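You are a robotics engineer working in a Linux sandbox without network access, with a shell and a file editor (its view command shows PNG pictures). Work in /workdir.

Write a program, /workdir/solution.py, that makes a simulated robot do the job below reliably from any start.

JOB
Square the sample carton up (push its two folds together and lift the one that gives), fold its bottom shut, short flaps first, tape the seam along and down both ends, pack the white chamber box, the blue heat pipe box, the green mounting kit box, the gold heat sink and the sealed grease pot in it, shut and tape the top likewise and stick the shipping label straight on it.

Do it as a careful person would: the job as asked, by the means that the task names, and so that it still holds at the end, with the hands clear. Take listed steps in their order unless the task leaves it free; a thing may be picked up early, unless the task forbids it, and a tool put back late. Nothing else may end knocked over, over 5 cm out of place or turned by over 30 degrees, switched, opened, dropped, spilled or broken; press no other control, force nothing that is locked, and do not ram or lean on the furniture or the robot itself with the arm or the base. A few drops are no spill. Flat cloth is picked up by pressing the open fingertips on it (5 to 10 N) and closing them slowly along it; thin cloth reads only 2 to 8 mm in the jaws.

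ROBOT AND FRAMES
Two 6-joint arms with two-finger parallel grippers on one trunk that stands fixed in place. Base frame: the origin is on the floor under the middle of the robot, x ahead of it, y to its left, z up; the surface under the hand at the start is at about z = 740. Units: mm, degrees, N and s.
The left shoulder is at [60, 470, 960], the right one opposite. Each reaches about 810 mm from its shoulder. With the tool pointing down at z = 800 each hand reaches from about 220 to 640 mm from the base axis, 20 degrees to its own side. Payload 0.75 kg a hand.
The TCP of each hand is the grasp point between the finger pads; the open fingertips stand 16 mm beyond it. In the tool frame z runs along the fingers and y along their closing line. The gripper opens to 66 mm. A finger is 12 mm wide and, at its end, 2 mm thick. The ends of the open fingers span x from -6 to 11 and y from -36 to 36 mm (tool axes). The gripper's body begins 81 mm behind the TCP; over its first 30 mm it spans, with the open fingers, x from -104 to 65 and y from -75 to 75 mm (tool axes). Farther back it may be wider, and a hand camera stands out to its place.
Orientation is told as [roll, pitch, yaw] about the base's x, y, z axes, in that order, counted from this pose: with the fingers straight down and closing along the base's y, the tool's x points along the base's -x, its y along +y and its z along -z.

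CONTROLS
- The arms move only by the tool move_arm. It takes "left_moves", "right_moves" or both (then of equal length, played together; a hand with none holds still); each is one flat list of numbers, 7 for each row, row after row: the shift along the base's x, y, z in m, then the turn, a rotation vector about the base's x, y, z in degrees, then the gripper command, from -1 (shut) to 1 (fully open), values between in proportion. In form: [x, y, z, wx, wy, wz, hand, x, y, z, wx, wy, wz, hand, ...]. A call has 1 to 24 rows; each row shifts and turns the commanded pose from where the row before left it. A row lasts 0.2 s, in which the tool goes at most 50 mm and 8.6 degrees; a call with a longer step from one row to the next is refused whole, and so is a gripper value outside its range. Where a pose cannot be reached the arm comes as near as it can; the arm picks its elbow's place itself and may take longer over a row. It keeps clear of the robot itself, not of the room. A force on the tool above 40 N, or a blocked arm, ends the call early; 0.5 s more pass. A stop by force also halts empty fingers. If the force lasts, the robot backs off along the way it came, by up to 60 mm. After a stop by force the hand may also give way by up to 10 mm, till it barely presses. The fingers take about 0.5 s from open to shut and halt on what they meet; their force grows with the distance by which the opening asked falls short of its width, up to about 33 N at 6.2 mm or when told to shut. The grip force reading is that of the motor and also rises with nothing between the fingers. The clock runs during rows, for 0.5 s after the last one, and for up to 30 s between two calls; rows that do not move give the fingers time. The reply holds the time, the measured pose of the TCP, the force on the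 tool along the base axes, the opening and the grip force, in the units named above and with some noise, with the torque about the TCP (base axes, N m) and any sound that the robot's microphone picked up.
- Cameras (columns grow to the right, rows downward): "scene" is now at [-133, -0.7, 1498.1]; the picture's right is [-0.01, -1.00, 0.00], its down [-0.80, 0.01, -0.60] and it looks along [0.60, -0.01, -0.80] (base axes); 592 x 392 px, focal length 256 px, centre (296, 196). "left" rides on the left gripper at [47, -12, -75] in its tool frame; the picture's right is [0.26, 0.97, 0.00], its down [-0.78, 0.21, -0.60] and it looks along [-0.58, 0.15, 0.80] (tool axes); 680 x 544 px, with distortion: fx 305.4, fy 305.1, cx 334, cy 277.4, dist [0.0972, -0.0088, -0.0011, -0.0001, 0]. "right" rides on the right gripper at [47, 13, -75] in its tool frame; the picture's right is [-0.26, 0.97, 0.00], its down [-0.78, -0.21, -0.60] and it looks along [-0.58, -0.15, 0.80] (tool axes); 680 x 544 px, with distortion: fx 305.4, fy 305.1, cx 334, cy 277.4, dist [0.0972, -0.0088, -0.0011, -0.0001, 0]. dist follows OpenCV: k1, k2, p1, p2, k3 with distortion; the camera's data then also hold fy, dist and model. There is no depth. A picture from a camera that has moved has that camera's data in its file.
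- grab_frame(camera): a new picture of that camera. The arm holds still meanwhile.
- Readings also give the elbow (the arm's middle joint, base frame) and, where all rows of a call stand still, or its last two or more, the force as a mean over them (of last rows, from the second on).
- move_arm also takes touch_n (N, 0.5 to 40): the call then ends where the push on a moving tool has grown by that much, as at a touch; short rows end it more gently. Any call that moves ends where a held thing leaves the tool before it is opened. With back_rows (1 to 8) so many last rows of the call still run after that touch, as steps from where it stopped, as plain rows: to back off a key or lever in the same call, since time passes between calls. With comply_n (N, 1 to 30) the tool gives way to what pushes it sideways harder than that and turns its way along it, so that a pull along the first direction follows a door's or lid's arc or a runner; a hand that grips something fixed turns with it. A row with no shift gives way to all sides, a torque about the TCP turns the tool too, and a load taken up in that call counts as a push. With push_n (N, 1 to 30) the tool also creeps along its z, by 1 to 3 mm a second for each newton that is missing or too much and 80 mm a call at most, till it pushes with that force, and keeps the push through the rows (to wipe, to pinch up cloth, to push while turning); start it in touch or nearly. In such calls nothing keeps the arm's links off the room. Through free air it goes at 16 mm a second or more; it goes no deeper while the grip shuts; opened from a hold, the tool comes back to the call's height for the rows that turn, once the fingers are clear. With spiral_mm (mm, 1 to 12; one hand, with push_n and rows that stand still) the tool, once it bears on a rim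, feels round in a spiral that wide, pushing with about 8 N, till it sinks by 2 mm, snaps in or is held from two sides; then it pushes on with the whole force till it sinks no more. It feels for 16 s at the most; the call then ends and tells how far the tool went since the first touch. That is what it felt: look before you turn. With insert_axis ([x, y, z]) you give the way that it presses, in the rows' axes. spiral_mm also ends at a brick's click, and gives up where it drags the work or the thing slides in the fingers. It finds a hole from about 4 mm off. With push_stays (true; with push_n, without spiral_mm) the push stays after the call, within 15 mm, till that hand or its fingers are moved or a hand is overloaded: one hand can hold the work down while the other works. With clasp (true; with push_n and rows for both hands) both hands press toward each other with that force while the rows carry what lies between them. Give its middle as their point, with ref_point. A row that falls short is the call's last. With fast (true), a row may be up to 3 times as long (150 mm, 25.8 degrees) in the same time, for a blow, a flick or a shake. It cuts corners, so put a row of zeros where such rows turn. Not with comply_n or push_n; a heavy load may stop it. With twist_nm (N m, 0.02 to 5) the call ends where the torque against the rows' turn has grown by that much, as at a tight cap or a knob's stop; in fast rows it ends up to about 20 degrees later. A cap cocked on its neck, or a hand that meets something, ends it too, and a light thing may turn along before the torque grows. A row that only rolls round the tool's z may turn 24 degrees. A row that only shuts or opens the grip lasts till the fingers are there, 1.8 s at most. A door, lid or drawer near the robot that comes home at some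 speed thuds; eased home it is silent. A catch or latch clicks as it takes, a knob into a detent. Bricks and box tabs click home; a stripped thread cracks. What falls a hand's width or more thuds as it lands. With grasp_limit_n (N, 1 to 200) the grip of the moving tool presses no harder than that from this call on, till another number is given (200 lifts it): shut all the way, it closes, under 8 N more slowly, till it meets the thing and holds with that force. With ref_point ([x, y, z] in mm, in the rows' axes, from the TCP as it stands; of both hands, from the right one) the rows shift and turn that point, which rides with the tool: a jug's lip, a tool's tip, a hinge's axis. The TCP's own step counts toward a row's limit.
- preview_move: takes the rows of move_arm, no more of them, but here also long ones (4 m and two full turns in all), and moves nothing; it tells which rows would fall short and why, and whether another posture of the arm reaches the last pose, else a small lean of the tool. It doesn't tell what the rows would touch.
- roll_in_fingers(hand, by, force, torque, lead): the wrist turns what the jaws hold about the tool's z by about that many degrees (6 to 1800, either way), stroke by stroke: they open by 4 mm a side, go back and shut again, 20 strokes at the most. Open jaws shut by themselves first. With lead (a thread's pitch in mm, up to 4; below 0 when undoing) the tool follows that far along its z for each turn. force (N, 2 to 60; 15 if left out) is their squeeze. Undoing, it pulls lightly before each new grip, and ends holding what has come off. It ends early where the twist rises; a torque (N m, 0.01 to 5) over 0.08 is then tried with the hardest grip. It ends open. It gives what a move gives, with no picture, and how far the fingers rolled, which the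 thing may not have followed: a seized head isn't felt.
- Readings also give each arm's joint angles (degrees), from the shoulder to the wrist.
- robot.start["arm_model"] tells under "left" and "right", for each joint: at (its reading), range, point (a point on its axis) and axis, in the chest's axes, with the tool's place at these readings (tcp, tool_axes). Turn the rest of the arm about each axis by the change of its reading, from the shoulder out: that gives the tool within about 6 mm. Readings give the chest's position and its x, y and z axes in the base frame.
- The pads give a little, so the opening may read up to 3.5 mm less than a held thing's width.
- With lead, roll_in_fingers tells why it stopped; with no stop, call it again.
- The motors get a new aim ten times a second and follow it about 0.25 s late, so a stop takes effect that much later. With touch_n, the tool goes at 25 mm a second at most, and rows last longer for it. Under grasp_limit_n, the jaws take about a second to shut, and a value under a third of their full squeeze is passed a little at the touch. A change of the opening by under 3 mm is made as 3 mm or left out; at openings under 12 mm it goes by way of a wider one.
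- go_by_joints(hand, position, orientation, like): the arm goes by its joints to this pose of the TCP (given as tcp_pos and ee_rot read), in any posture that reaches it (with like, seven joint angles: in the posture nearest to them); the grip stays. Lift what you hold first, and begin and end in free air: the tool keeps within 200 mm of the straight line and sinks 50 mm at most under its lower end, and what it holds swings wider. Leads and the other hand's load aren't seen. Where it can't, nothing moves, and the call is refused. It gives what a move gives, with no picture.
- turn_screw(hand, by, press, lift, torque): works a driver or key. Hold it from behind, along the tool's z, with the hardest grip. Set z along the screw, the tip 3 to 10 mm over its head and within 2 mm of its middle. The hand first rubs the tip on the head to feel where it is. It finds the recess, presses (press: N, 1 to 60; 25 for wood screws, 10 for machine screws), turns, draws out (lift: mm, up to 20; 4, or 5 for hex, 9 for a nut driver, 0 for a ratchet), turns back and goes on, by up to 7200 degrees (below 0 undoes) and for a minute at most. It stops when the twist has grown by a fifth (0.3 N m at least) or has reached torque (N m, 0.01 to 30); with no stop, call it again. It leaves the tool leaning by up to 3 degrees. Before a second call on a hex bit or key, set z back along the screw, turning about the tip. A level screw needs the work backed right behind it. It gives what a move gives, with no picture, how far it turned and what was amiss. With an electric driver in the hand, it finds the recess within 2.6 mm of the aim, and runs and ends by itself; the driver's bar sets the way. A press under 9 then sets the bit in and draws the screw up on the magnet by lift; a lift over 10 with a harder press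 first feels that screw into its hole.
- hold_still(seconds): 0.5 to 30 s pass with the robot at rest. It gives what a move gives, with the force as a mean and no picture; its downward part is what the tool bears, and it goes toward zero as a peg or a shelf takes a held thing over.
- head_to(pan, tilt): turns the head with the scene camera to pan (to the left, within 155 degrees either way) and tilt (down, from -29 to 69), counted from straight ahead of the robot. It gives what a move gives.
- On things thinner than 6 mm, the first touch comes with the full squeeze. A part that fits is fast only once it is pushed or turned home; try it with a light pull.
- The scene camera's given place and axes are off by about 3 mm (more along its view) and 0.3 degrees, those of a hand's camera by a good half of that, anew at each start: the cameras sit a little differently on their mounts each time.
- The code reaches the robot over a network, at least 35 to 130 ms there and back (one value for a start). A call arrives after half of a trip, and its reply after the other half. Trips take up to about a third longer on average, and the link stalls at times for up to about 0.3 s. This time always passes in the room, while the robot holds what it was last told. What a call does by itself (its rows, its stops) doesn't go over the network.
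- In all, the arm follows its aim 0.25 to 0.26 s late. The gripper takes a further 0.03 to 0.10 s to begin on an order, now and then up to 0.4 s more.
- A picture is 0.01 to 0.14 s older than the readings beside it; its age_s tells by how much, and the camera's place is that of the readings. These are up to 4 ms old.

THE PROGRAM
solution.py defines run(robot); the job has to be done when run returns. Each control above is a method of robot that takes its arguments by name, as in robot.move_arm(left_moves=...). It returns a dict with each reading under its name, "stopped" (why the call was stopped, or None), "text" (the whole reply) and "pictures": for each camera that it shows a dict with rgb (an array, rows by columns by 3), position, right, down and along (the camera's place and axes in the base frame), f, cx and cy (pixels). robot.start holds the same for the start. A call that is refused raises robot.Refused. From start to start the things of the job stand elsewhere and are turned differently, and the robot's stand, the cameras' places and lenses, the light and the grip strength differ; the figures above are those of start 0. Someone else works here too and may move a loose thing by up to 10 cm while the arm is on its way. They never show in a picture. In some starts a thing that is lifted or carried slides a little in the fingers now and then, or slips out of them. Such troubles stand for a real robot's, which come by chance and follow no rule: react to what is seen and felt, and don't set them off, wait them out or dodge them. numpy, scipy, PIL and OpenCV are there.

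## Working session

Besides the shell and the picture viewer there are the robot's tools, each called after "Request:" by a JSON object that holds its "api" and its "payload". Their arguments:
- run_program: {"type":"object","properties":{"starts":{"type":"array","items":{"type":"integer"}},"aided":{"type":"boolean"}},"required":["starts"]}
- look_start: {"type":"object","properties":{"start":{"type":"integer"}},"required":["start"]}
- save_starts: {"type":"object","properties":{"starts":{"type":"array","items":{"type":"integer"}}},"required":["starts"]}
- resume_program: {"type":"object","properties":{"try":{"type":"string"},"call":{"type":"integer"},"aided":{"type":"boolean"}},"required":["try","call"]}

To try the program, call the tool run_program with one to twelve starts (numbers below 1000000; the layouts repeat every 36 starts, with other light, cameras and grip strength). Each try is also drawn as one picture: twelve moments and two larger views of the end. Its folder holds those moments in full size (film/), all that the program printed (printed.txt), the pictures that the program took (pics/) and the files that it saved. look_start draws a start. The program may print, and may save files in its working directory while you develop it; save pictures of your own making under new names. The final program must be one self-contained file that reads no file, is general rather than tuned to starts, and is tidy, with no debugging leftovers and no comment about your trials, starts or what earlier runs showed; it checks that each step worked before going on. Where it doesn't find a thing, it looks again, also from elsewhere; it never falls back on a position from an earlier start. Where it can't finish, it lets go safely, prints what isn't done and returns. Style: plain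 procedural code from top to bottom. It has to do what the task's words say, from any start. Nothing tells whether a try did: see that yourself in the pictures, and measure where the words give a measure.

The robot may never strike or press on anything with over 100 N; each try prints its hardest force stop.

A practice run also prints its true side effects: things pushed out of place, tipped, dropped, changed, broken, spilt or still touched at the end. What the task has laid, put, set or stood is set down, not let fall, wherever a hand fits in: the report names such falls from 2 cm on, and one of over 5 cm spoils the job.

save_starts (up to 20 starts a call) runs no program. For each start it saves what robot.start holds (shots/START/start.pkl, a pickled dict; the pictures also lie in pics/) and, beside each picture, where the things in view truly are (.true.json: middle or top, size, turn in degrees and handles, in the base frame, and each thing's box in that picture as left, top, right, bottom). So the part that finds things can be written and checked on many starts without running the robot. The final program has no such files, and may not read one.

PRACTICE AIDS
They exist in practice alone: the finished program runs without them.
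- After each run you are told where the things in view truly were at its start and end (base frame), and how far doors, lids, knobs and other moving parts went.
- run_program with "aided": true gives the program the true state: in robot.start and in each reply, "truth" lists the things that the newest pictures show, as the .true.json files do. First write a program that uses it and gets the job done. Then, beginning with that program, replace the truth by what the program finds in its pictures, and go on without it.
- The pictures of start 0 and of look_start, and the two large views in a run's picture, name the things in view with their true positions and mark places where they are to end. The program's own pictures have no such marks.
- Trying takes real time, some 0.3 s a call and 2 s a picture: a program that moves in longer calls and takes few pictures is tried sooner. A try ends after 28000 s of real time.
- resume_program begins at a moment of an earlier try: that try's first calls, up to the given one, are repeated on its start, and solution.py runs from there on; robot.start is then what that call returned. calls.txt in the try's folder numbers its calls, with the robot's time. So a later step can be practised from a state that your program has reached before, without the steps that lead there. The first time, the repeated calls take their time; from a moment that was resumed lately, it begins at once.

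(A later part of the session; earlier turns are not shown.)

```bash
mkdir -p /workdir/dev; cd /workdir/dev; cat > lib0.py <<'EOF'
import numpy as np, cv2, time, pickle
from scipy.spatial.transform import Rotation as Rot
DOWN = np.diag([-1.0, 1.0, -1.0])
S = {}
def A(*v): return np.array(v, float)
def unit(v):
    v = np.asarray(v, float); return v / np.linalg.norm(v)
def rot_of(rpy): return Rot.from_euler('xyz', rpy, degrees=True).as_matrix() @ DOWN
def rpy_of(R): return Rot.from_matrix(R @ DOWN).as_euler('xyz', degrees=True)
def rv(v): return Rot.from_rotvec(np.radians(v)).as_matrix()
def rvof(R): return np.degrees(Rot.from_matrix(R).as_rotvec())
def frame(z, y=None, x=None):
    z = unit(z)
    if y is not None:
        y = np.asarray(y, float); y = unit(y - z * (y @ z)); x = np.cross(y, z)
    else:
        x = np.asarray(x, float); x = unit(x - z * (x @ z)); y = np.cross(z, x)
    return np.column_stack([x, y, z])
def note(r):
    S['r'] = r
    return r
def read(h):
    r = S['r']; return np.array(r[h + '_tcp_pos'], float), rot_of(r[h + '_ee_rot'])
def begin(robot):
    S['robot'] = robot; note(robot.start)
    S['cmd'] = {h: read(h) for h in ('left', 'right')}
    S['grip'] = {'left': 1.0, 'right': 1.0}
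def show(tag, h):
    r = S['r']; p, R = read(h); c, C = S['cmd'][h]
    print(tag, h, 't=%.1f' % r['time_s'], 'p', p.round(1), 'err', (p - c).round(1), 'rerr', rvof(R @ C.T).round(1), 'F', r[h + '_force'], 'w', r[h + '_width'], r[h+'_finger_force'], 'q', r[h+'_joint angles'], r['stopped'])
def go(goal, step=45, ang=8, hold=0, **kw):
    n = 1
    for h, (p, R, g) in goal.items():
        c, C = S['cmd'][h]
        n = max(n, int(np.ceil(np.linalg.norm(p - c) / step)), int(np.ceil(np.linalg.norm(rvof(R @ C.T)) / ang)))
    rows = {}
    for h, (p, R, g) in goal.items():
        c, C = S['cmd'][h]
        if g is not None: S['grip'][h] = g
        rows[h] = [list((p - c) / n / 1000) + list(rvof(R @ C.T) / n) + [S['grip'][h]]] * n + [[0] * 6 + [S['grip'][h]]] * hold
        S['cmd'][h] = (np.array(p, float), R)
    for i in range(0, n + hold, 24):
        r = note(S['robot'].move_arm(**{h + '_moves': [float(v) for row in rows[h][i:i + 24] for v in row] for h in rows}, **kw))
        if r['stopped']: print('STOP', r['stopped']); break
    return r
def snap(cam):
    r = S['robot'].grab_frame(camera=cam)
    return r
EOF
cat > e1.py <<'EOF'
def run(robot):
    import os
    print(os.getcwd(), os.listdir('.'), os.path.exists('/workdir/dev'))
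    begin(robot)
    r = go({'left': (A(300, 330, 1050), DOWN, 1), 'right': (A(300, -330, 1050), DOWN, 1)})
    print(r['text']); print(r.keys(), r['pictures'].keys())
    show('a', 'left'); show('a', 'right')
    r = snap('scene'); print(r['text']); print(r.keys())
    r = go({'left': (A(300, 330, 1050), DOWN, 1), 'right': (A(300, -330, 1050), DOWN, 1)})
    show('b', 'left'); show('b', 'right')
    # board
    go({'left': (A(470, 120, 930), frame([0.8, -0.2, -0.6], x=[0, 0, -1]), 1)}); show('c', 'left'); snap('left')
    go({'left': (A(570, 100, 950), frame([0.7, 0, -0.7], x=[0, 0, -1]), 1)}); show('c', 'left'); snap('left')
    go({'left': (A(570, 50, 880), frame([0.7, 0, -0.7], x=[0, 0, -1]), 1)}); show('c', 'left'); snap('left')
    go({'left': (A(300, 330, 1050), DOWN, 1)})
    # tape gun
    for p, R in [(A(300, -480, 930), DOWN), (A(400, -480, 880), DOWN), (A(400, -380, 860), rv([0, 0, -90]) @ DOWN), (A(460, -380, 840), rv([0, 0, -90]) @ DOWN), (A(500, -330, 860), rv([0, 0, -135]) @ DOWN), (A(420, -600, 860), rv([0, 0, 80]) @ DOWN), (A(520, -420, 900), DOWN), (A(500, -420, 830), frame([0.5, 0, -0.7], x=[0, 0, -1]))]:
        go({'right': (p, R, 1)}); show('d', 'right'); snap('right')
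    go({'right': (A(300, -330, 1050), DOWN, 1)})
    go({'left': (A(250, 200, 900), rv([0, 0, -130]) @ DOWN, 1)}); show('e', 'left'); snap('left')
    go({'left': (A(400, 120, 800), rv([0, 0, -90]) @ DOWN, 1)}); show('e', 'left'); snap('left')
    snap('scene')
    print(robot.preview_move(left_moves=[0.3,-0.3,0,0,0,0,1]))
EOF
cat lib0.py e1.py > ../solution.py
```

```text
(no output)
```

Request:
{"api": "run_program", "payload": {"starts": [0], "aided": true}}

```text
start 0: the program ran to its end; ended at 31 s after 33 calls; force stops 0; side effects: none; picture: runs/004_start0/film.png
truly, at the start (base frame, mm): sample carton middle [404.0, -34.0, 742.0], turned -72.0 degrees; white chamber box middle [250.0, 243.0, 754.0], turned -126.0 degrees; sample carton inside top [362.0, -47.0, 828.0], turned -72.0 degrees; blue heat pipe box middle [433.0, 216.0, 753.0], turned -177.0 degrees; green mounting kit box middle [607.0, -48.0, 755.0], turned -88.0 degrees; gold heat sink middle [363.0, 372.0, 755.0], turned -146.0 degrees; sealed grease pot middle [579.0, 124.0, 757.0], turned -157.0 degrees; shipping label middle [605.0, -424.0, 815.0], turned -77.0 degrees; sample carton front bottom flap middle [315.0, -62.0, 742.0], turned to 0.0 degrees (shut 90.0, open 0.0); sample carton back bottom flap middle [367.0, -224.0, 752.0], turned to 0.0 degrees (shut 90.0, open 0.0); sample carton left bottom flap middle [308.0, -28.0, 749.0], turned to 0.0 degrees (shut 90.0, open 0.0); sample carton back wall middle [456.0, -195.0, 752.0], turned to 178.0 degrees (shut 90.0, open 0.0); sample carton left wall middle [394.0, 0.0, 749.0], turned to 2.0 degrees (shut 90.0, open 0.0); sample carton front top flap middle [494.0, -5.0, 742.0], turned to 0.0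 degrees (shut 90.0, open 0.0); sample carton left top flap middle [479.0, 27.0, 749.0], turned to 0.0 degrees (shut 90.0, open 0.0); sample carton back top flap middle [546.0, -167.0, 752.0], turned to 0.0 degrees (shut 90.0, open 0.0)
truly, at the end (base frame, mm): sample carton middle [404.0, -34.0, 742.0], turned -72.0 degrees; white chamber box middle [250.0, 243.0, 754.0], turned -126.0 degrees; sample carton inside top [362.0, -47.0, 828.0], turned -72.0 degrees; blue heat pipe box middle [433.0, 216.0, 753.0], turned -177.0 degrees; green mounting kit box middle [607.0, -48.0, 755.0], turned -88.0 degrees; gold heat sink middle [363.0, 372.0, 755.0], turned -146.0 degrees; sealed grease pot middle [579.0, 124.0, 757.0], turned -157.0 degrees; shipping label middle [605.0, -424.0, 815.0], turned -77.0 degrees; sample carton left wall middle [394.0, 0.0, 749.0], turned to 2.0 degrees (shut 90.0, open 0.0); sample carton left top flap middle [479.0, 27.0, 749.0], turned to 0.0 degrees (shut 90.0, open 0.0); red tape gun middle [369.0, -481.0, 769.0], turned 10.0 degrees; sample carton front top flap middle [494.0, -5.0, 742.0], turned to 0.0 degrees (shut 90.0, open 0.0); sample carton left bottom flap middle [308.0, -28.0, 749.0], turned to 0.0 degrees (shut 90.0, open 0.0); sample carton right bottom flap middle [381.0, -256.0, 745.0], turned to -0.0 degrees (shut 90.0, open 0.0); sample carton right wall middle [467.0, -229.0, 745.0], turned to 2.0 degrees (shut 90.0, open 0.0); label feeder middle [631.0, -418.0, 777.0], turned -77.0 degrees
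truly, parts that move: sample carton front bottom flap turns from 90 (shut) to 0 (open) degrees: 0 at the start, 0 to 0 on the way, 0 at the end; sample carton back bottom flap turns from 90 (shut) to 0 (open) degrees: 0 at the start, 0 to 0 on the way, 0 at the end; sample carton left bottom flap turns from 90 (shut) to 0 (open) degrees: 0 at the start, 0 to 0 on the way, 0 at the end; sample carton back wall turns from 90 (shut) to 0 (open) degrees: 178 at the start, 178 to 178 on the way, 178 at the end; sample carton left wall turns from 90 (shut) to 0 (open) degrees: 2 at the start, 2 to 2 on the way, 2 at the end; sample carton front top flap turns from 90 (shut) to 0 (open) degrees: 0 at the start, 0 to 0 on the way, 0 at the end; sample carton left top flap turns from 90 (shut) to 0 (open) degrees: 0 at the start, 0 to 0 on the way, 0 at the end; sample carton back top flap turns from 90 (shut) to 0 (open) degrees: 0 at the start, 0 to 0 on the way, 0 at the end
top_z': [740.0, 768.0]}, {'name': 'sample carton inside', 'top': [362.0, -47.0, 828.0], 'size': [228.0, 158.0], 'yaw': -72.0}, {'name': 'blue heat pipe box', 'centre': [433.0, 216.0, 753.0], 'size': [170.0, 34.0, 26.0], 'yaw': -177.0, 'tilt': 0, 'foot_top_z': [740.0, 766.0]}, {'name': 'green mounting kit box', 'centre': [607.0, -48.0, 755.0], 'size': [70.0, 45.0, 30.0], 'yaw': -88.0, 'tilt': 0, 'foot_top_z': [740.0, 770.0]}, {'name': 'gold heat sink', 'centre': [363.0, 372.0, 755.0], 'size': [70.0, 50.0, 30.0], 'yaw': -146.0, 'tilt': 0, 'foot_top_z': [740.0, 770.0]}, {'name': 'sealed grease pot', 'centre': [579.0, 124.0, 757.0], 'size': [43.0, 43.0, 34.0], 'yaw': -157.0, 'tilt': 0, 'foot_top_z': [740.0, 774.0]}, {'name': 'shipping label', 'centre': [605.0, -424.0, 815.0], 'size': [76.0, 114.0, 0.0], 'yaw':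 -77.0, 'tilt': 0, 'foot_top_z': [814.0, 816.0]}, {'name': 'sample carton left wall', 'centre': [394.0, 0.0, 749.0], 'moves': 'turns', 'axis': [-0.95, -0.31, 0.0], 'pivot': [420.0, -81.0, 750.0], 'now': 2.0, 'shut_open': [90.0, 0.0]}, {'name': 'sample carton left top flap', 'centre': [479.0, 27.0, 749.0], 'handles': [[512.0, 38.0, 749.0]], 'moves': 'turns', 'axis': [-0.31, 0.95, -0.03], 'pivot': [438.0, 14.0, 749.0], 'now': 0.0, 'shut_open': [90.0, 0.0]}, {'name': 'red tape gun', 'centre': [369.0, -481.0, 769.0], 'size': [307.0, 125.0, 58.0], 'yaw': 10.0, 'tilt': 0, 'foot_top_z': [740.0, 798.0], 'handles': [[280.0, -514.0, 769.0]]}, {'name': 'sample carton front top flap', 'centre': [494.0, -5.0, 742.0], 'handles': [[527.0, 6.0, 742.0]], 'moves': 'turns', 'axis': [0.31, -0.95, 0.0], 'pivot': [453.0, -18.0, 742.0], 'now': 0.0, 'shut_open': [90.0, 0.0]}, {'name': 'sample carton left bottom flap', 'centre': [308.0, -28.0, 749.0], 'handles': [[283.0, -64.0, 750.0]], 'moves': 'turns', 'axis': [0.31, -0.95, 0.03], 'pivot': [349.0, -15.0, 749.0], 'now': 0.0, 'shut_open': [90.0, 0.0]}, {'name': 'sample carton right bottom flap', 'centre': [381.0, -256.0, 745.0], 'handles': [[340.0, -241.0, 744.0]], 'moves': 'turns', 'axis': [-0.31, 0.95, -0.03], 'pivot': [423.0, -243.0, 745.0], 'now': -0.0, 'shut_open': [90.0, 0.0]}, {'name': 'sample carton right wall', 'centre': [467.0, -229.0, 745.0], 'moves': 'turns', 'axis': [-0.95, -0.31, 0.0], 'pivot': [441.0, -148.0, 743.0], 'now': 2.0, 'shut_open': [90.0, 0.0]}, {'name': 'label feeder', 'centre': [631.0, -418.0, 777.0], 'size': [120.0, 118.0, 75.0], 'yaw': -77.0, 'tilt': 0, 'foot_top_z': [740.0, 815.0]}], 'pictures': {}}
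```

```bash
cd /workdir/runs/004_start0; ls . pics film; cut -c1-600 printed.txt | head -70; cat calls.txt | cut -c1-200 | head -20
```

```text
.:
calls.txt
film
film.png
pics
printed.txt
solution.py

film:
00_0s.png
01_2s.png
02_2s.png
03_7s.png
04_13s.png
05_20s.png
06_20s.png
07_25s.png
08_31s.png
09_31s.png
10_31s.png
11_31s.png

pics:
000_left.json
000_left.png
000_right.json
000_right.png
000_scene.json
000_scene.png
002_scene.json
002_scene.png
005_left.json
005_left.png
007_left.json
007_left.png
010_left.json
010_left.png
013_right.json
013_right.png
016_right.json
016_right.png
018_right.json
018_right.png
020_right.json
020_right.png
023_right.json
023_right.png
025_right.json
025_right.png
027_right.json
027_right.png
029_right.json
029_right.png
033_left.json
033_left.png
036_left.json
036_left.png
037_scene.json
037_scene.png
/workdir/runs/004_start0 ['.link', 'solution.py', 'printed.txt', 'pics'] True
time_s: 1.8
left_tcp_pos: [301.6, 327.8, 1052.8]
left_ee_rot: [-0.1, 0.6, -0.1]
left_force: [7.3, -5.5, 4.4]
left_ft_torque: [0.18, 0.16, 0.03]
left_width: 65.9
left_finger_force: 0.0
left_joint angles: [30.2, -14.6, 0.0, 107.0, 0.4, 88.0, 30.0]
left_elbow: [43.8, 479.1, 1265.0]
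right_tcp_pos: [304.0, -325.6, 1050.4]
right_ee_rot: [0.0, 0.3, 0.0]
right_force: [7.3, 4.7, 2.1]
right_ft_torque: [0.11, -0.25, -0.01]
right_width: 65.9
right_finger_force: 0.1
right_joint angles: [30.5, -14.1, 0.0, 107.0, 0.2, 87.3, 30.5]
right_elbow: [47.0, -478.2, 1264.7]
left joints allow a turn about the tool's z of: [200.0, -140.0]
right joints allow a turn about the tool's z of: [140.0, -200.0]
chest position: [-0.2, 0.1, 960.2]
chest axes: [[1.0, 0.0, 0.0], [0.0, 1.0, 0.0], [0.0, 0.0, 1.0]]
head pan, tilt: [-0.5, 53.1]
dict_keys(['stopped', 'text', 'time_s', 'left_tcp_pos', 'left_ee_rot', 'left_force', 'left_ft_torque', 'left_width', 'left_finger_force', 'left_joint angles', 'left_elbow', 'right_tcp_pos', 'right_ee_rot', 'right_force', 'right_ft_torque', 'right_width', 'right_finger_force', 'right_joint angles', 'right_elbow', "left joints allow a turn about the tool's z of", "right joints allow a turn about the tool's z of", 'chest position', 'chest axes', 'head pan, tilt', 'truth', 'pictures']) dict_keys([])
a left t=1.8 p [ 301.6  327.8 1052.8] err [ 1.6 -2.2  2.8] rerr [-0.1  0.6 -0.1] F [7.3, -5.5, 4.4] w 65.9 0.0 q [30.2, -14.6, 0.0, 107.0, 0.4, 88.0, 30.0] None
a right t=1.8 p [ 304.  -325.6 1050.4] err [4.  4.4 0.4] rerr [0.  0.3 0. ] F [7.3, 4.7, 2.1] w 65.9 0.1 q [30.5, -14.1, 0.0, 107.0, 0.2, 87.3, 30.5] None
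taken
dict_keys(['stopped', 'text', 'taken', 'truth', 'pictures'])
b left t=2.8 p [ 301.5  329.2 1052.8] err [ 1.5 -0.8  2.8] rerr [-0.2  0.6  0. ] F [7.7, -4.9, 4.0] w 65.9 0.0 q [29.9, -14.7, 0.0, 107.2, 0.5, 88.0, 29.8] None
b right t=2.8 p [ 303.5 -326.6 1050.2] err [3.5 3.4 0.2] rerr [ 0.   0.3 -0.1] F [7.1, 4.3, 2.1] w 65.9 0.0 q [30.4, -14.2, 0.0, 107.2, 0.2, 87.4, 30.4] None
c left t=4.8 p [467.5 127.5 931.4] err [-2.5  7.5  1.4] rerr [-0.3  0.9 -0. ] F [-5.9, 7.8, 1.4] w 65.9 0.0 q [50.1, 18.3, 0.0, 107.4, -76.7, 28.6, 98.9] None
c left t=6.2 p [565.6 101.1 949.1] err [-4.4  1.1 -0.9] rerr [ 0.   0.1 -1.2] F [-9.4, 9.4, -0.5] w 65.9 0.0 q [45.1, 36.5, 0.0, 68.1, -41.1, 48.0, 64.6] None
c left t=7.4 p [566.5  53.5 878.1] err [-3.5  3.5 -1.9] rerr [ 0.   0.6 -1. ] F [-10.2, 13.6, -0.4] w 65.9 0.1 q [48.4, 49.4, 0.0, 57.8, -43.5, 48.5, 70.1] None
d right t=11.7 p [ 299.4 -478.   940.6] err [-0.6  2.  10.6] rerr [ 0.7 -0.7  0.1] F [-0.8, -0.5, 4.8] w 65.9 0.0 q [-2.5, -18.1, 0.0, 132.3, 0.8, 65.1, -3.0] None
d right t=13.1 p [ 394.4 -480.4  886.8] err [-5.6 -0.4  6.8] rerr [ 0.8  0.1 -0. ] F [-6.3, 0.0, 1.0] w 65.9 0.0 q [-2.2, 5.1, 0.0, 118.8, 0.9, 56.4, -2.8] None
d right t=16.4 p [ 394.8 -382.2  865.9] err [-5.2 -2.2  5.9] rerr [-1.  -0.2  0.2] F [-6.4, -1.9, 2.5] w 65.9 0.1 q [15.2, 9.3, 0.0, 117.8, -1.2, 53.0, 105.6] None
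d right t=17.6 p [ 454.5 -379.1  844.9] err [-5.5  0.9  4.9] rerr [-0.9 -0.4 -0.3] F [-7.9, -2.1, 0.5] w 65.9 0.0 q [13.4, 20.5, 0.0, 105.2, -1.2, 54.1, 104.4] None
d right t=19.6 p [ 496.4 -332.7  862.6] err [-3.6 -2.7  2.6] rerr [-1.4  0.6 -0.1] F [-9.2, -3.6, 0.0] w 65.9 0.0 q [18.0, 27.9, 0.0, 88.8, -1.3, 64.2, 153.6] None
d right t=21.3 p [ 479.8 -387.8  849.6] err [ 59.8 212.2 -10.4] rerr [  2.4   3.2 116.5] F [10.9, 2.5, -3.0] w 65.9 0.2 q [11.4, 25.5, 0.0, 95.8, -0.7, 61.9, 175.2] None
d right t=22.3 p [ 479.7 -387.7  849.7] err [-40.3  32.3 -50.3] rerr [  -4.7   -0.5 -163.8] F [9.5, 2.0, -3.1] w 65.9 0.1 q [11.2, 25.5, 0.0, 95.9, -0.2, 61.9, 175.1] None
d right t=23.5 p [ 477.1 -390.6  836.8] err [-22.9  29.4   6.8] rerr [  55.1    6.2 -154.6] F [11.5, 1.6, -3.2] w 65.9 0.0 q [11.2, 22.6, 0.0, 103.7, -1.1, 50.1, 175.4] None
e left t=28.8 p [250.9 201.8 909.9] err [0.9 1.8 9.9] rerr [0.2 1.2 0.6] F [0.5, -0.4, 2.9] w 65.9 0.1 q [54.1, 2.2, 0.0, 117.4, 0.9, 61.3, -75.8] None
e left t=30.8 p [394.5 124.4 804.3] err [-5.5  4.4  4.3] rerr [ 0.2  1.7 -0.4] F [-8.4, 9.0, 0.5] w 65.9 0.0 q [45.5, 37.6, 0.0, 84.0, 1.1, 59.7, -45.5] None
{'stopped': None, 'text': 'left hand would fall short: row 1 (row 1: joint 2 at its end (1 is at the shoulder); short by 311.0 mm and 0.0 degrees; no clear posture reaches the last pose from here)', 'left hand would fall short': 'row 1 (row 1: joint 2 at its end (1 is at the shoulder); short by 311.0 mm and 0.0 degrees; no clear posture reaches the last pose from here)', 'truth': [{'name': 'sample carton', 'centre': [404.0, -34.0, 742.0], 'size': [240.0, 101.0, 4.0], 'yaw': -72.0, 'tilt': 0, 'foot_top_z': [740.0, 743.0]}, {'name': 'white chamber box', 'centre': [250.0, 243.0, 754.0], 'size': [
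1 1.8 s move_arm
2 1.9 s grab_frame
3 2.8 s move_arm
4 4.8 s move_arm
5 5.0 s grab_frame
6 6.2 s move_arm
7 6.3 s grab_frame
8 7.4 s move_arm
9 7.5 s grab_frame
10 10.1 s move_arm
11 11.7 s move_arm
12 11.8 s grab_frame
13 13.1 s move_arm
14 13.2 s grab_frame
15 16.4 s move_arm
16 16.5 s grab_frame
17 17.6 s move_arm
18 17.7 s grab_frame
19 19.6 s move_arm
20 19.7 s grab_frame
```

View /workdir/runs/004_start0/film.png

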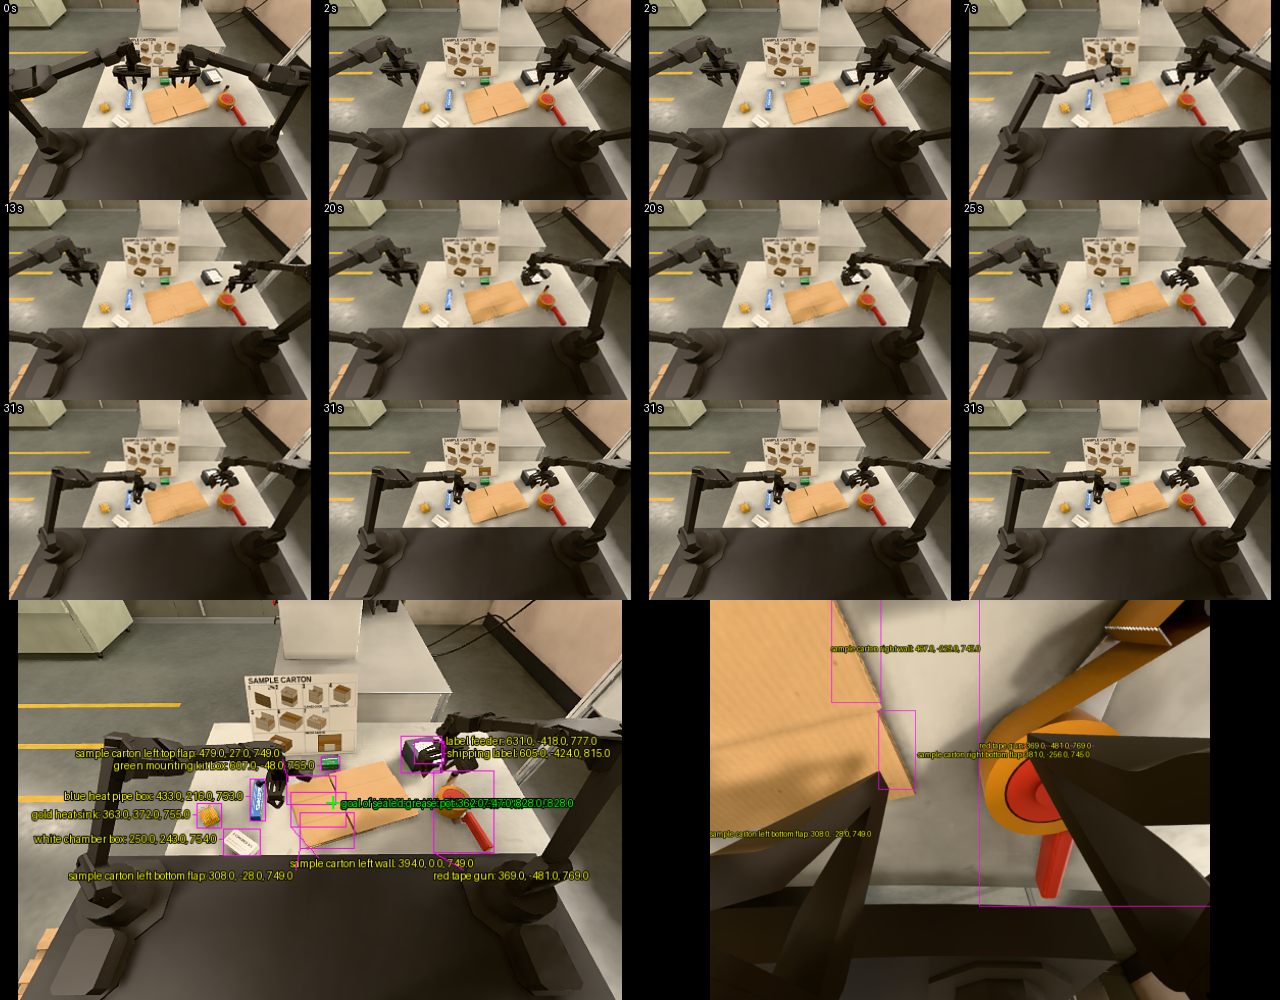

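```bash
cd /workdir; cat > dev/mont.py <<'EOF'
import sys,cv2,numpy as np,glob,os
# usage: mont.py out cols scale files...
out,cols,sc=sys.argv[1],int(sys.argv[2]),float(sys.argv[3])
ims=[]
for f in sys.argv[4:]:
    rot=f.endswith('@'); f=f.rstrip('@')
    im=cv2.imread(f)
    if rot: im=im[::-1,::-1].copy()
    im=cv2.resize(im,None,fx=sc,fy=sc,interpolation=cv2.INTER_CUBIC if sc>1 else cv2.INTER_AREA)
    cv2.putText(im,os.path.basename(f)[:-4],(3,14),0,0.5,(0,255,0),1); ims.append(im)
h=max(i.shape[0] for i in ims); w=max(i.shape[1] for i in ims)
ims=[cv2.copyMakeBorder(i,0,h-i.shape[0],0,w-i.shape[1],0) for i in ims]
while len(ims)%cols: ims.append(np.zeros_like(ims[0]))
cv2.imwrite(out,np.vstack([np.hstack(ims[i:i+cols]) for i in range(0,len(ims),cols)]))
EOF
P=runs/004_start0/pics; python3 dev/mont.py v/m.png 2 1.3 $P/005_left.png $P/007_left.png $P/010_left.png $P/036_left.png;  python3 dev/mont.py v/a.png 3 1 $P/013_right.png $P/016_right.png $P/018_right.png $P/020_right.png $P/023_right.png $P/033_left.png
```

```text
(no output)
```

View /workdir/v/m.png

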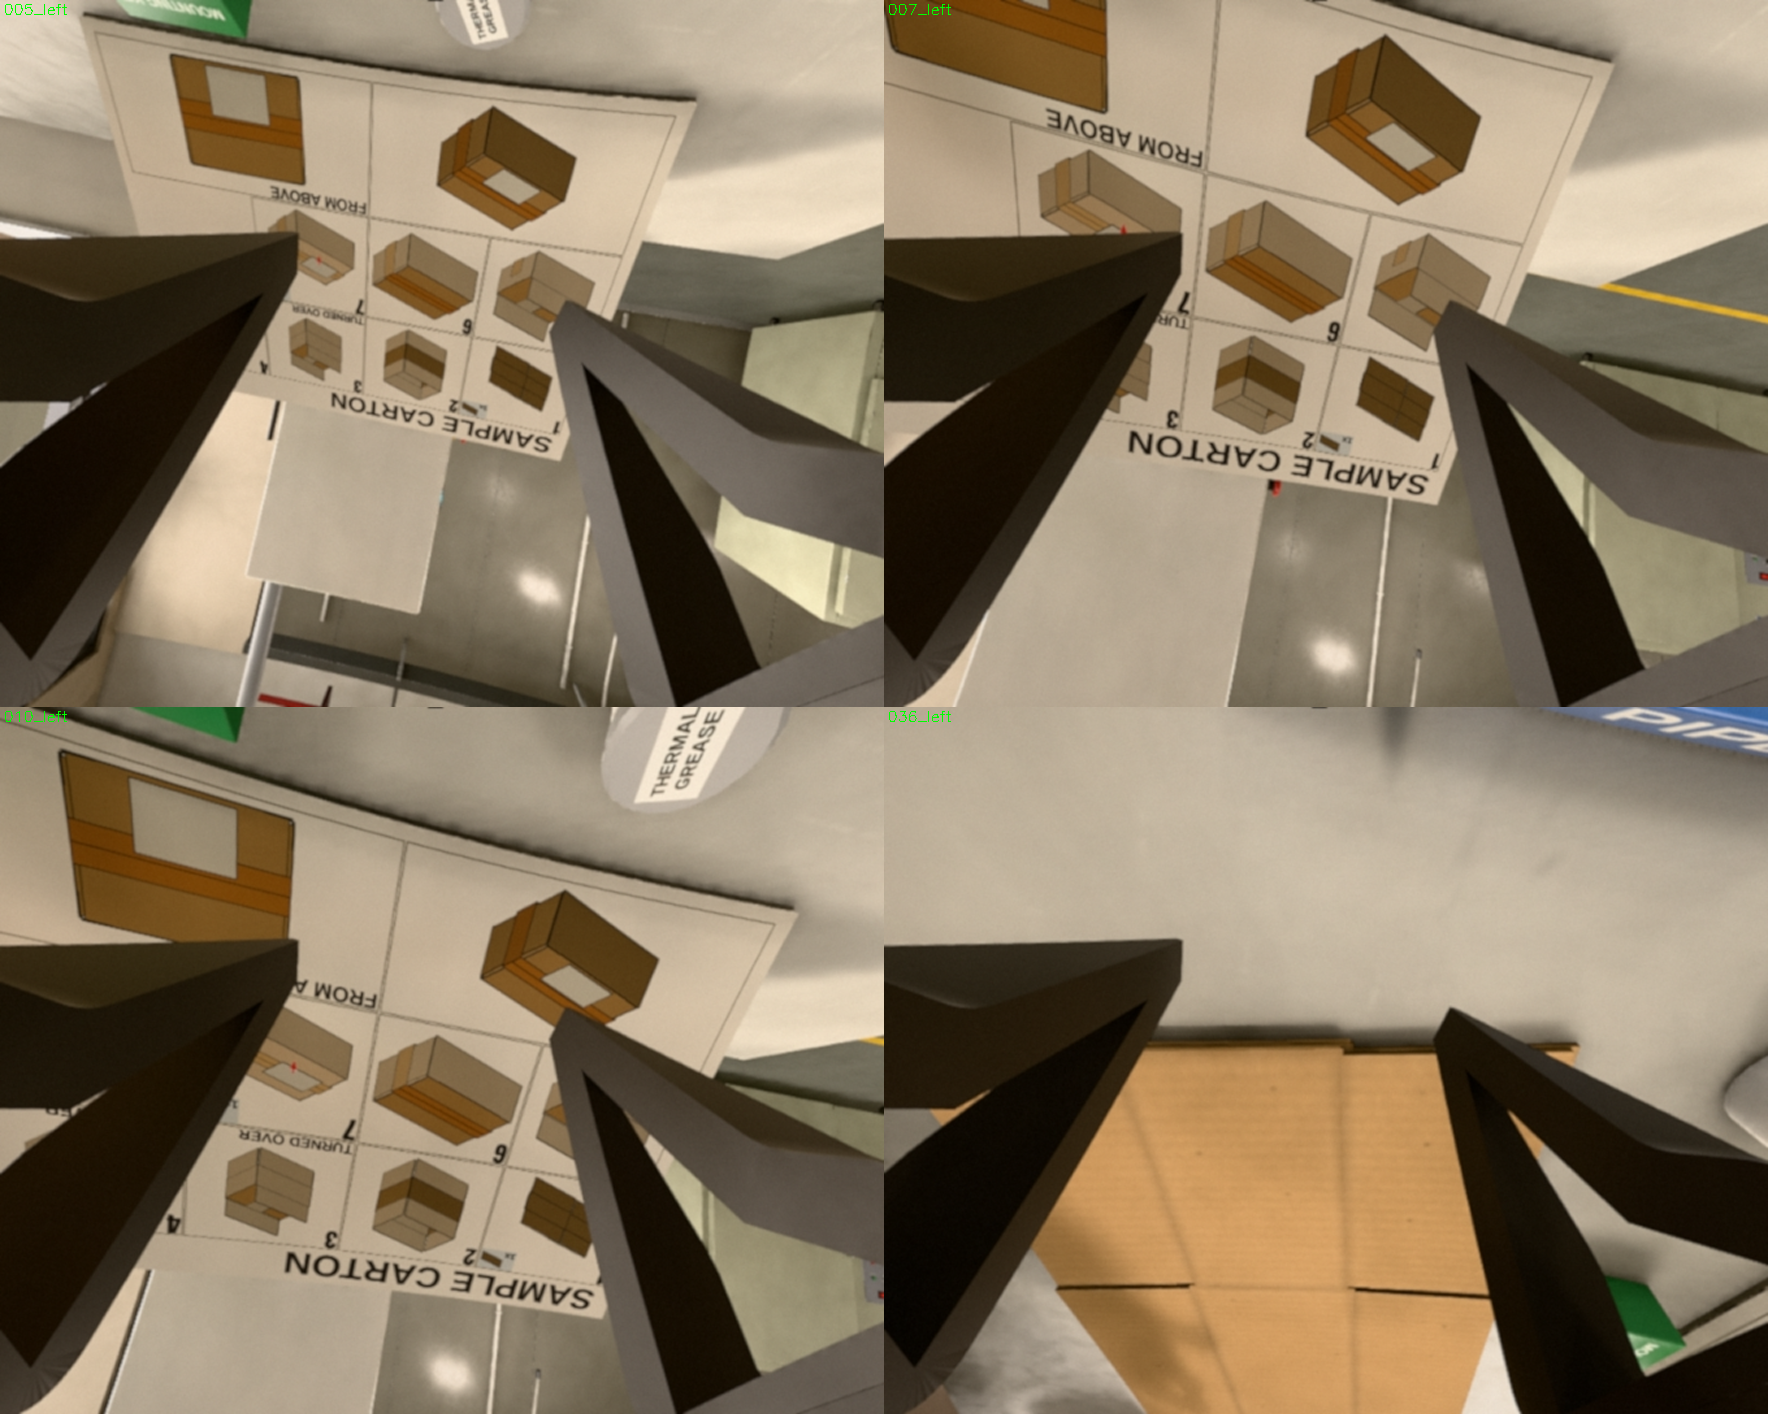

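View /workdir/v/a.png

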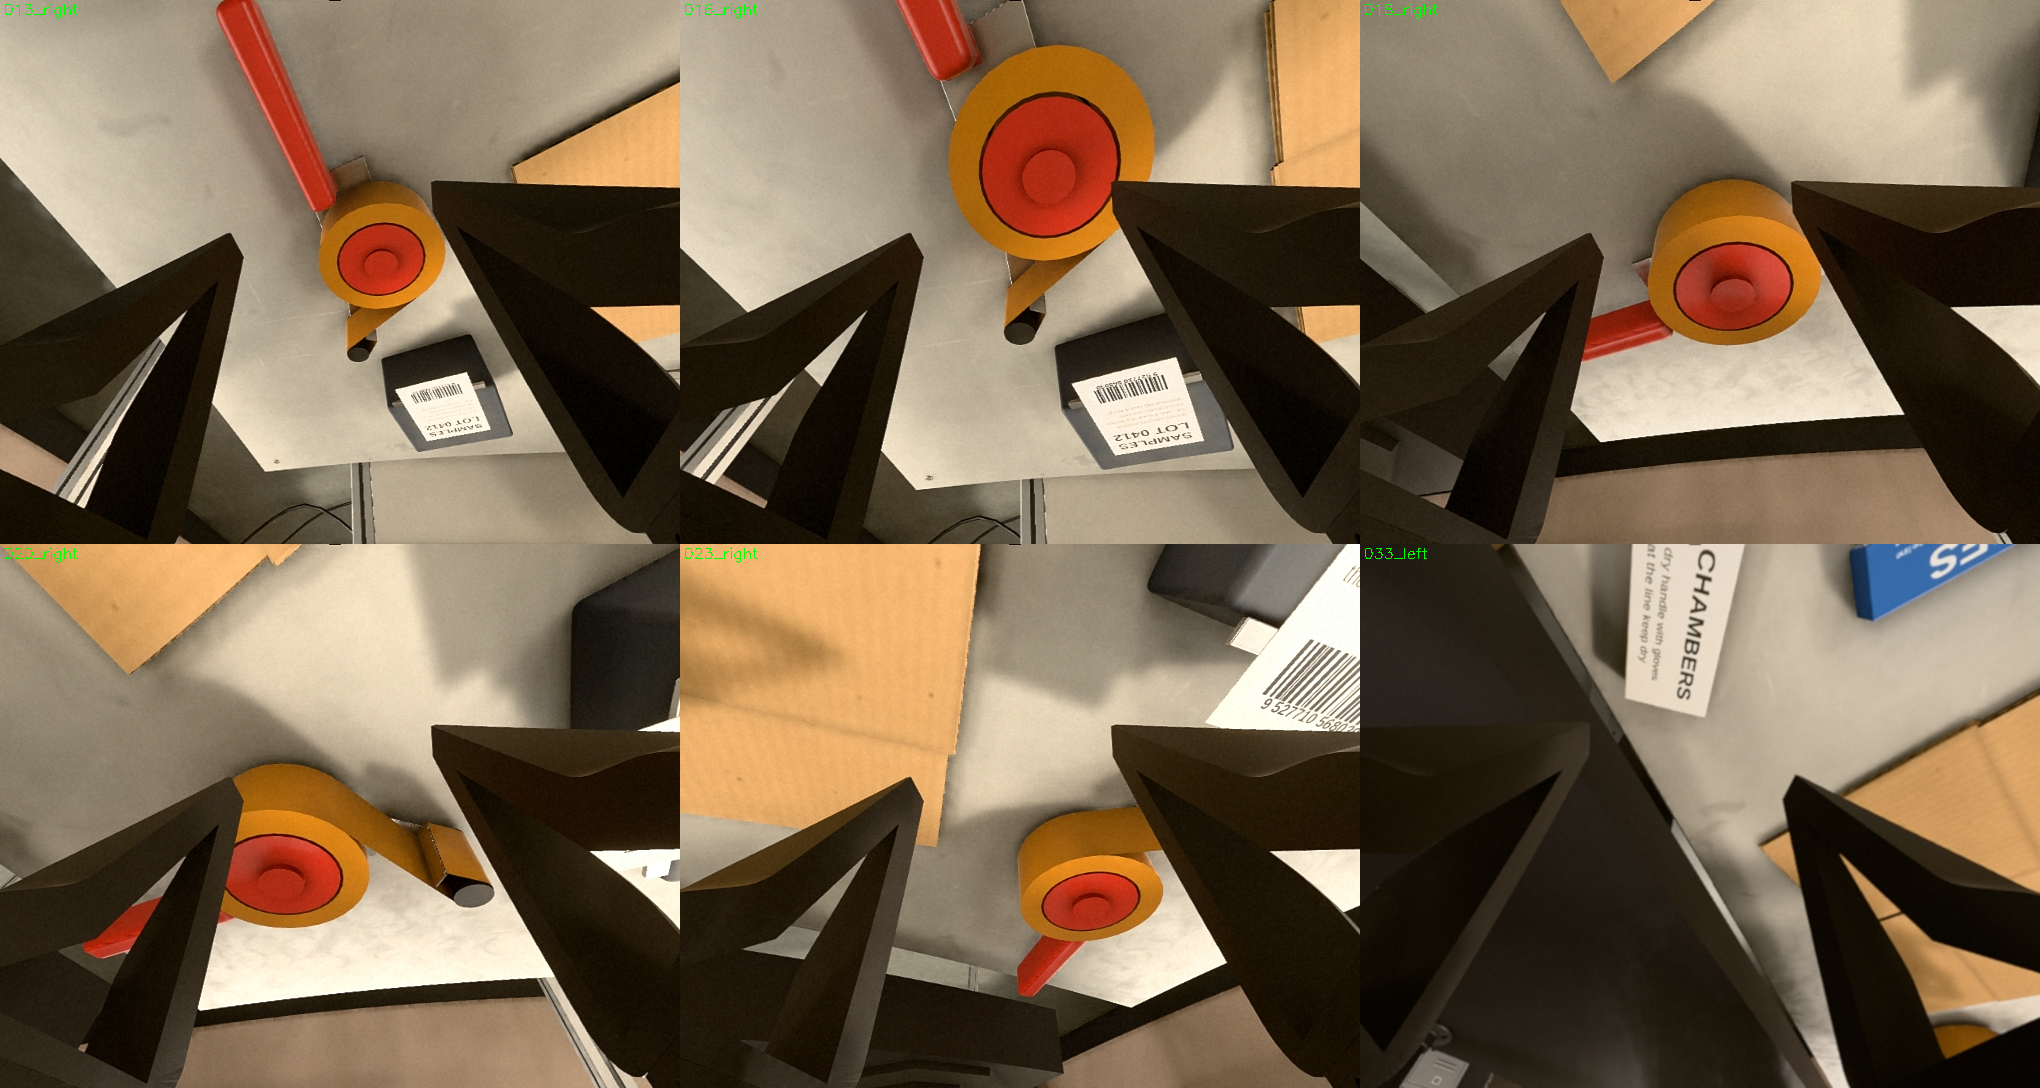

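```bash
cd /workdir; python3 -c "
import cv2,numpy as np
P='runs/004_start0/pics/'
a=cv2.imread(P+'010_left.png')[::-1,::-1][60:520,80:660]
b=cv2.imread(P+'007_left.png')[::-1,::-1][150:544,100:680]
cv2.imwrite('v/m.png',cv2.resize(np.vstack([a[:,:],b]),None,fx=2,fy=2,interpolation=cv2.INTER_CUBIC))
a=cv2.imread(P+'020_right.png')[200:400,330:530]
b=cv2.imread(P+'016_right.png')[200:400,260:460]
c=cv2.imread(P+'013_right.png')[220:420,260:460]
d=cv2.imread(P+'025_right.png')[0:200,480:680]
g=lambda i:cv2.resize((255*(i/255.)**0.6).astype(np.uint8),None,fx=4,fy=4,interpolation=cv2.INTER_CUBIC)
cv2.imwrite('v/a.png',np.vstack([np.hstack([g(a),g(b)]),np.hstack([g(c),g(d)])]))
"
```

```text
(no output)
```

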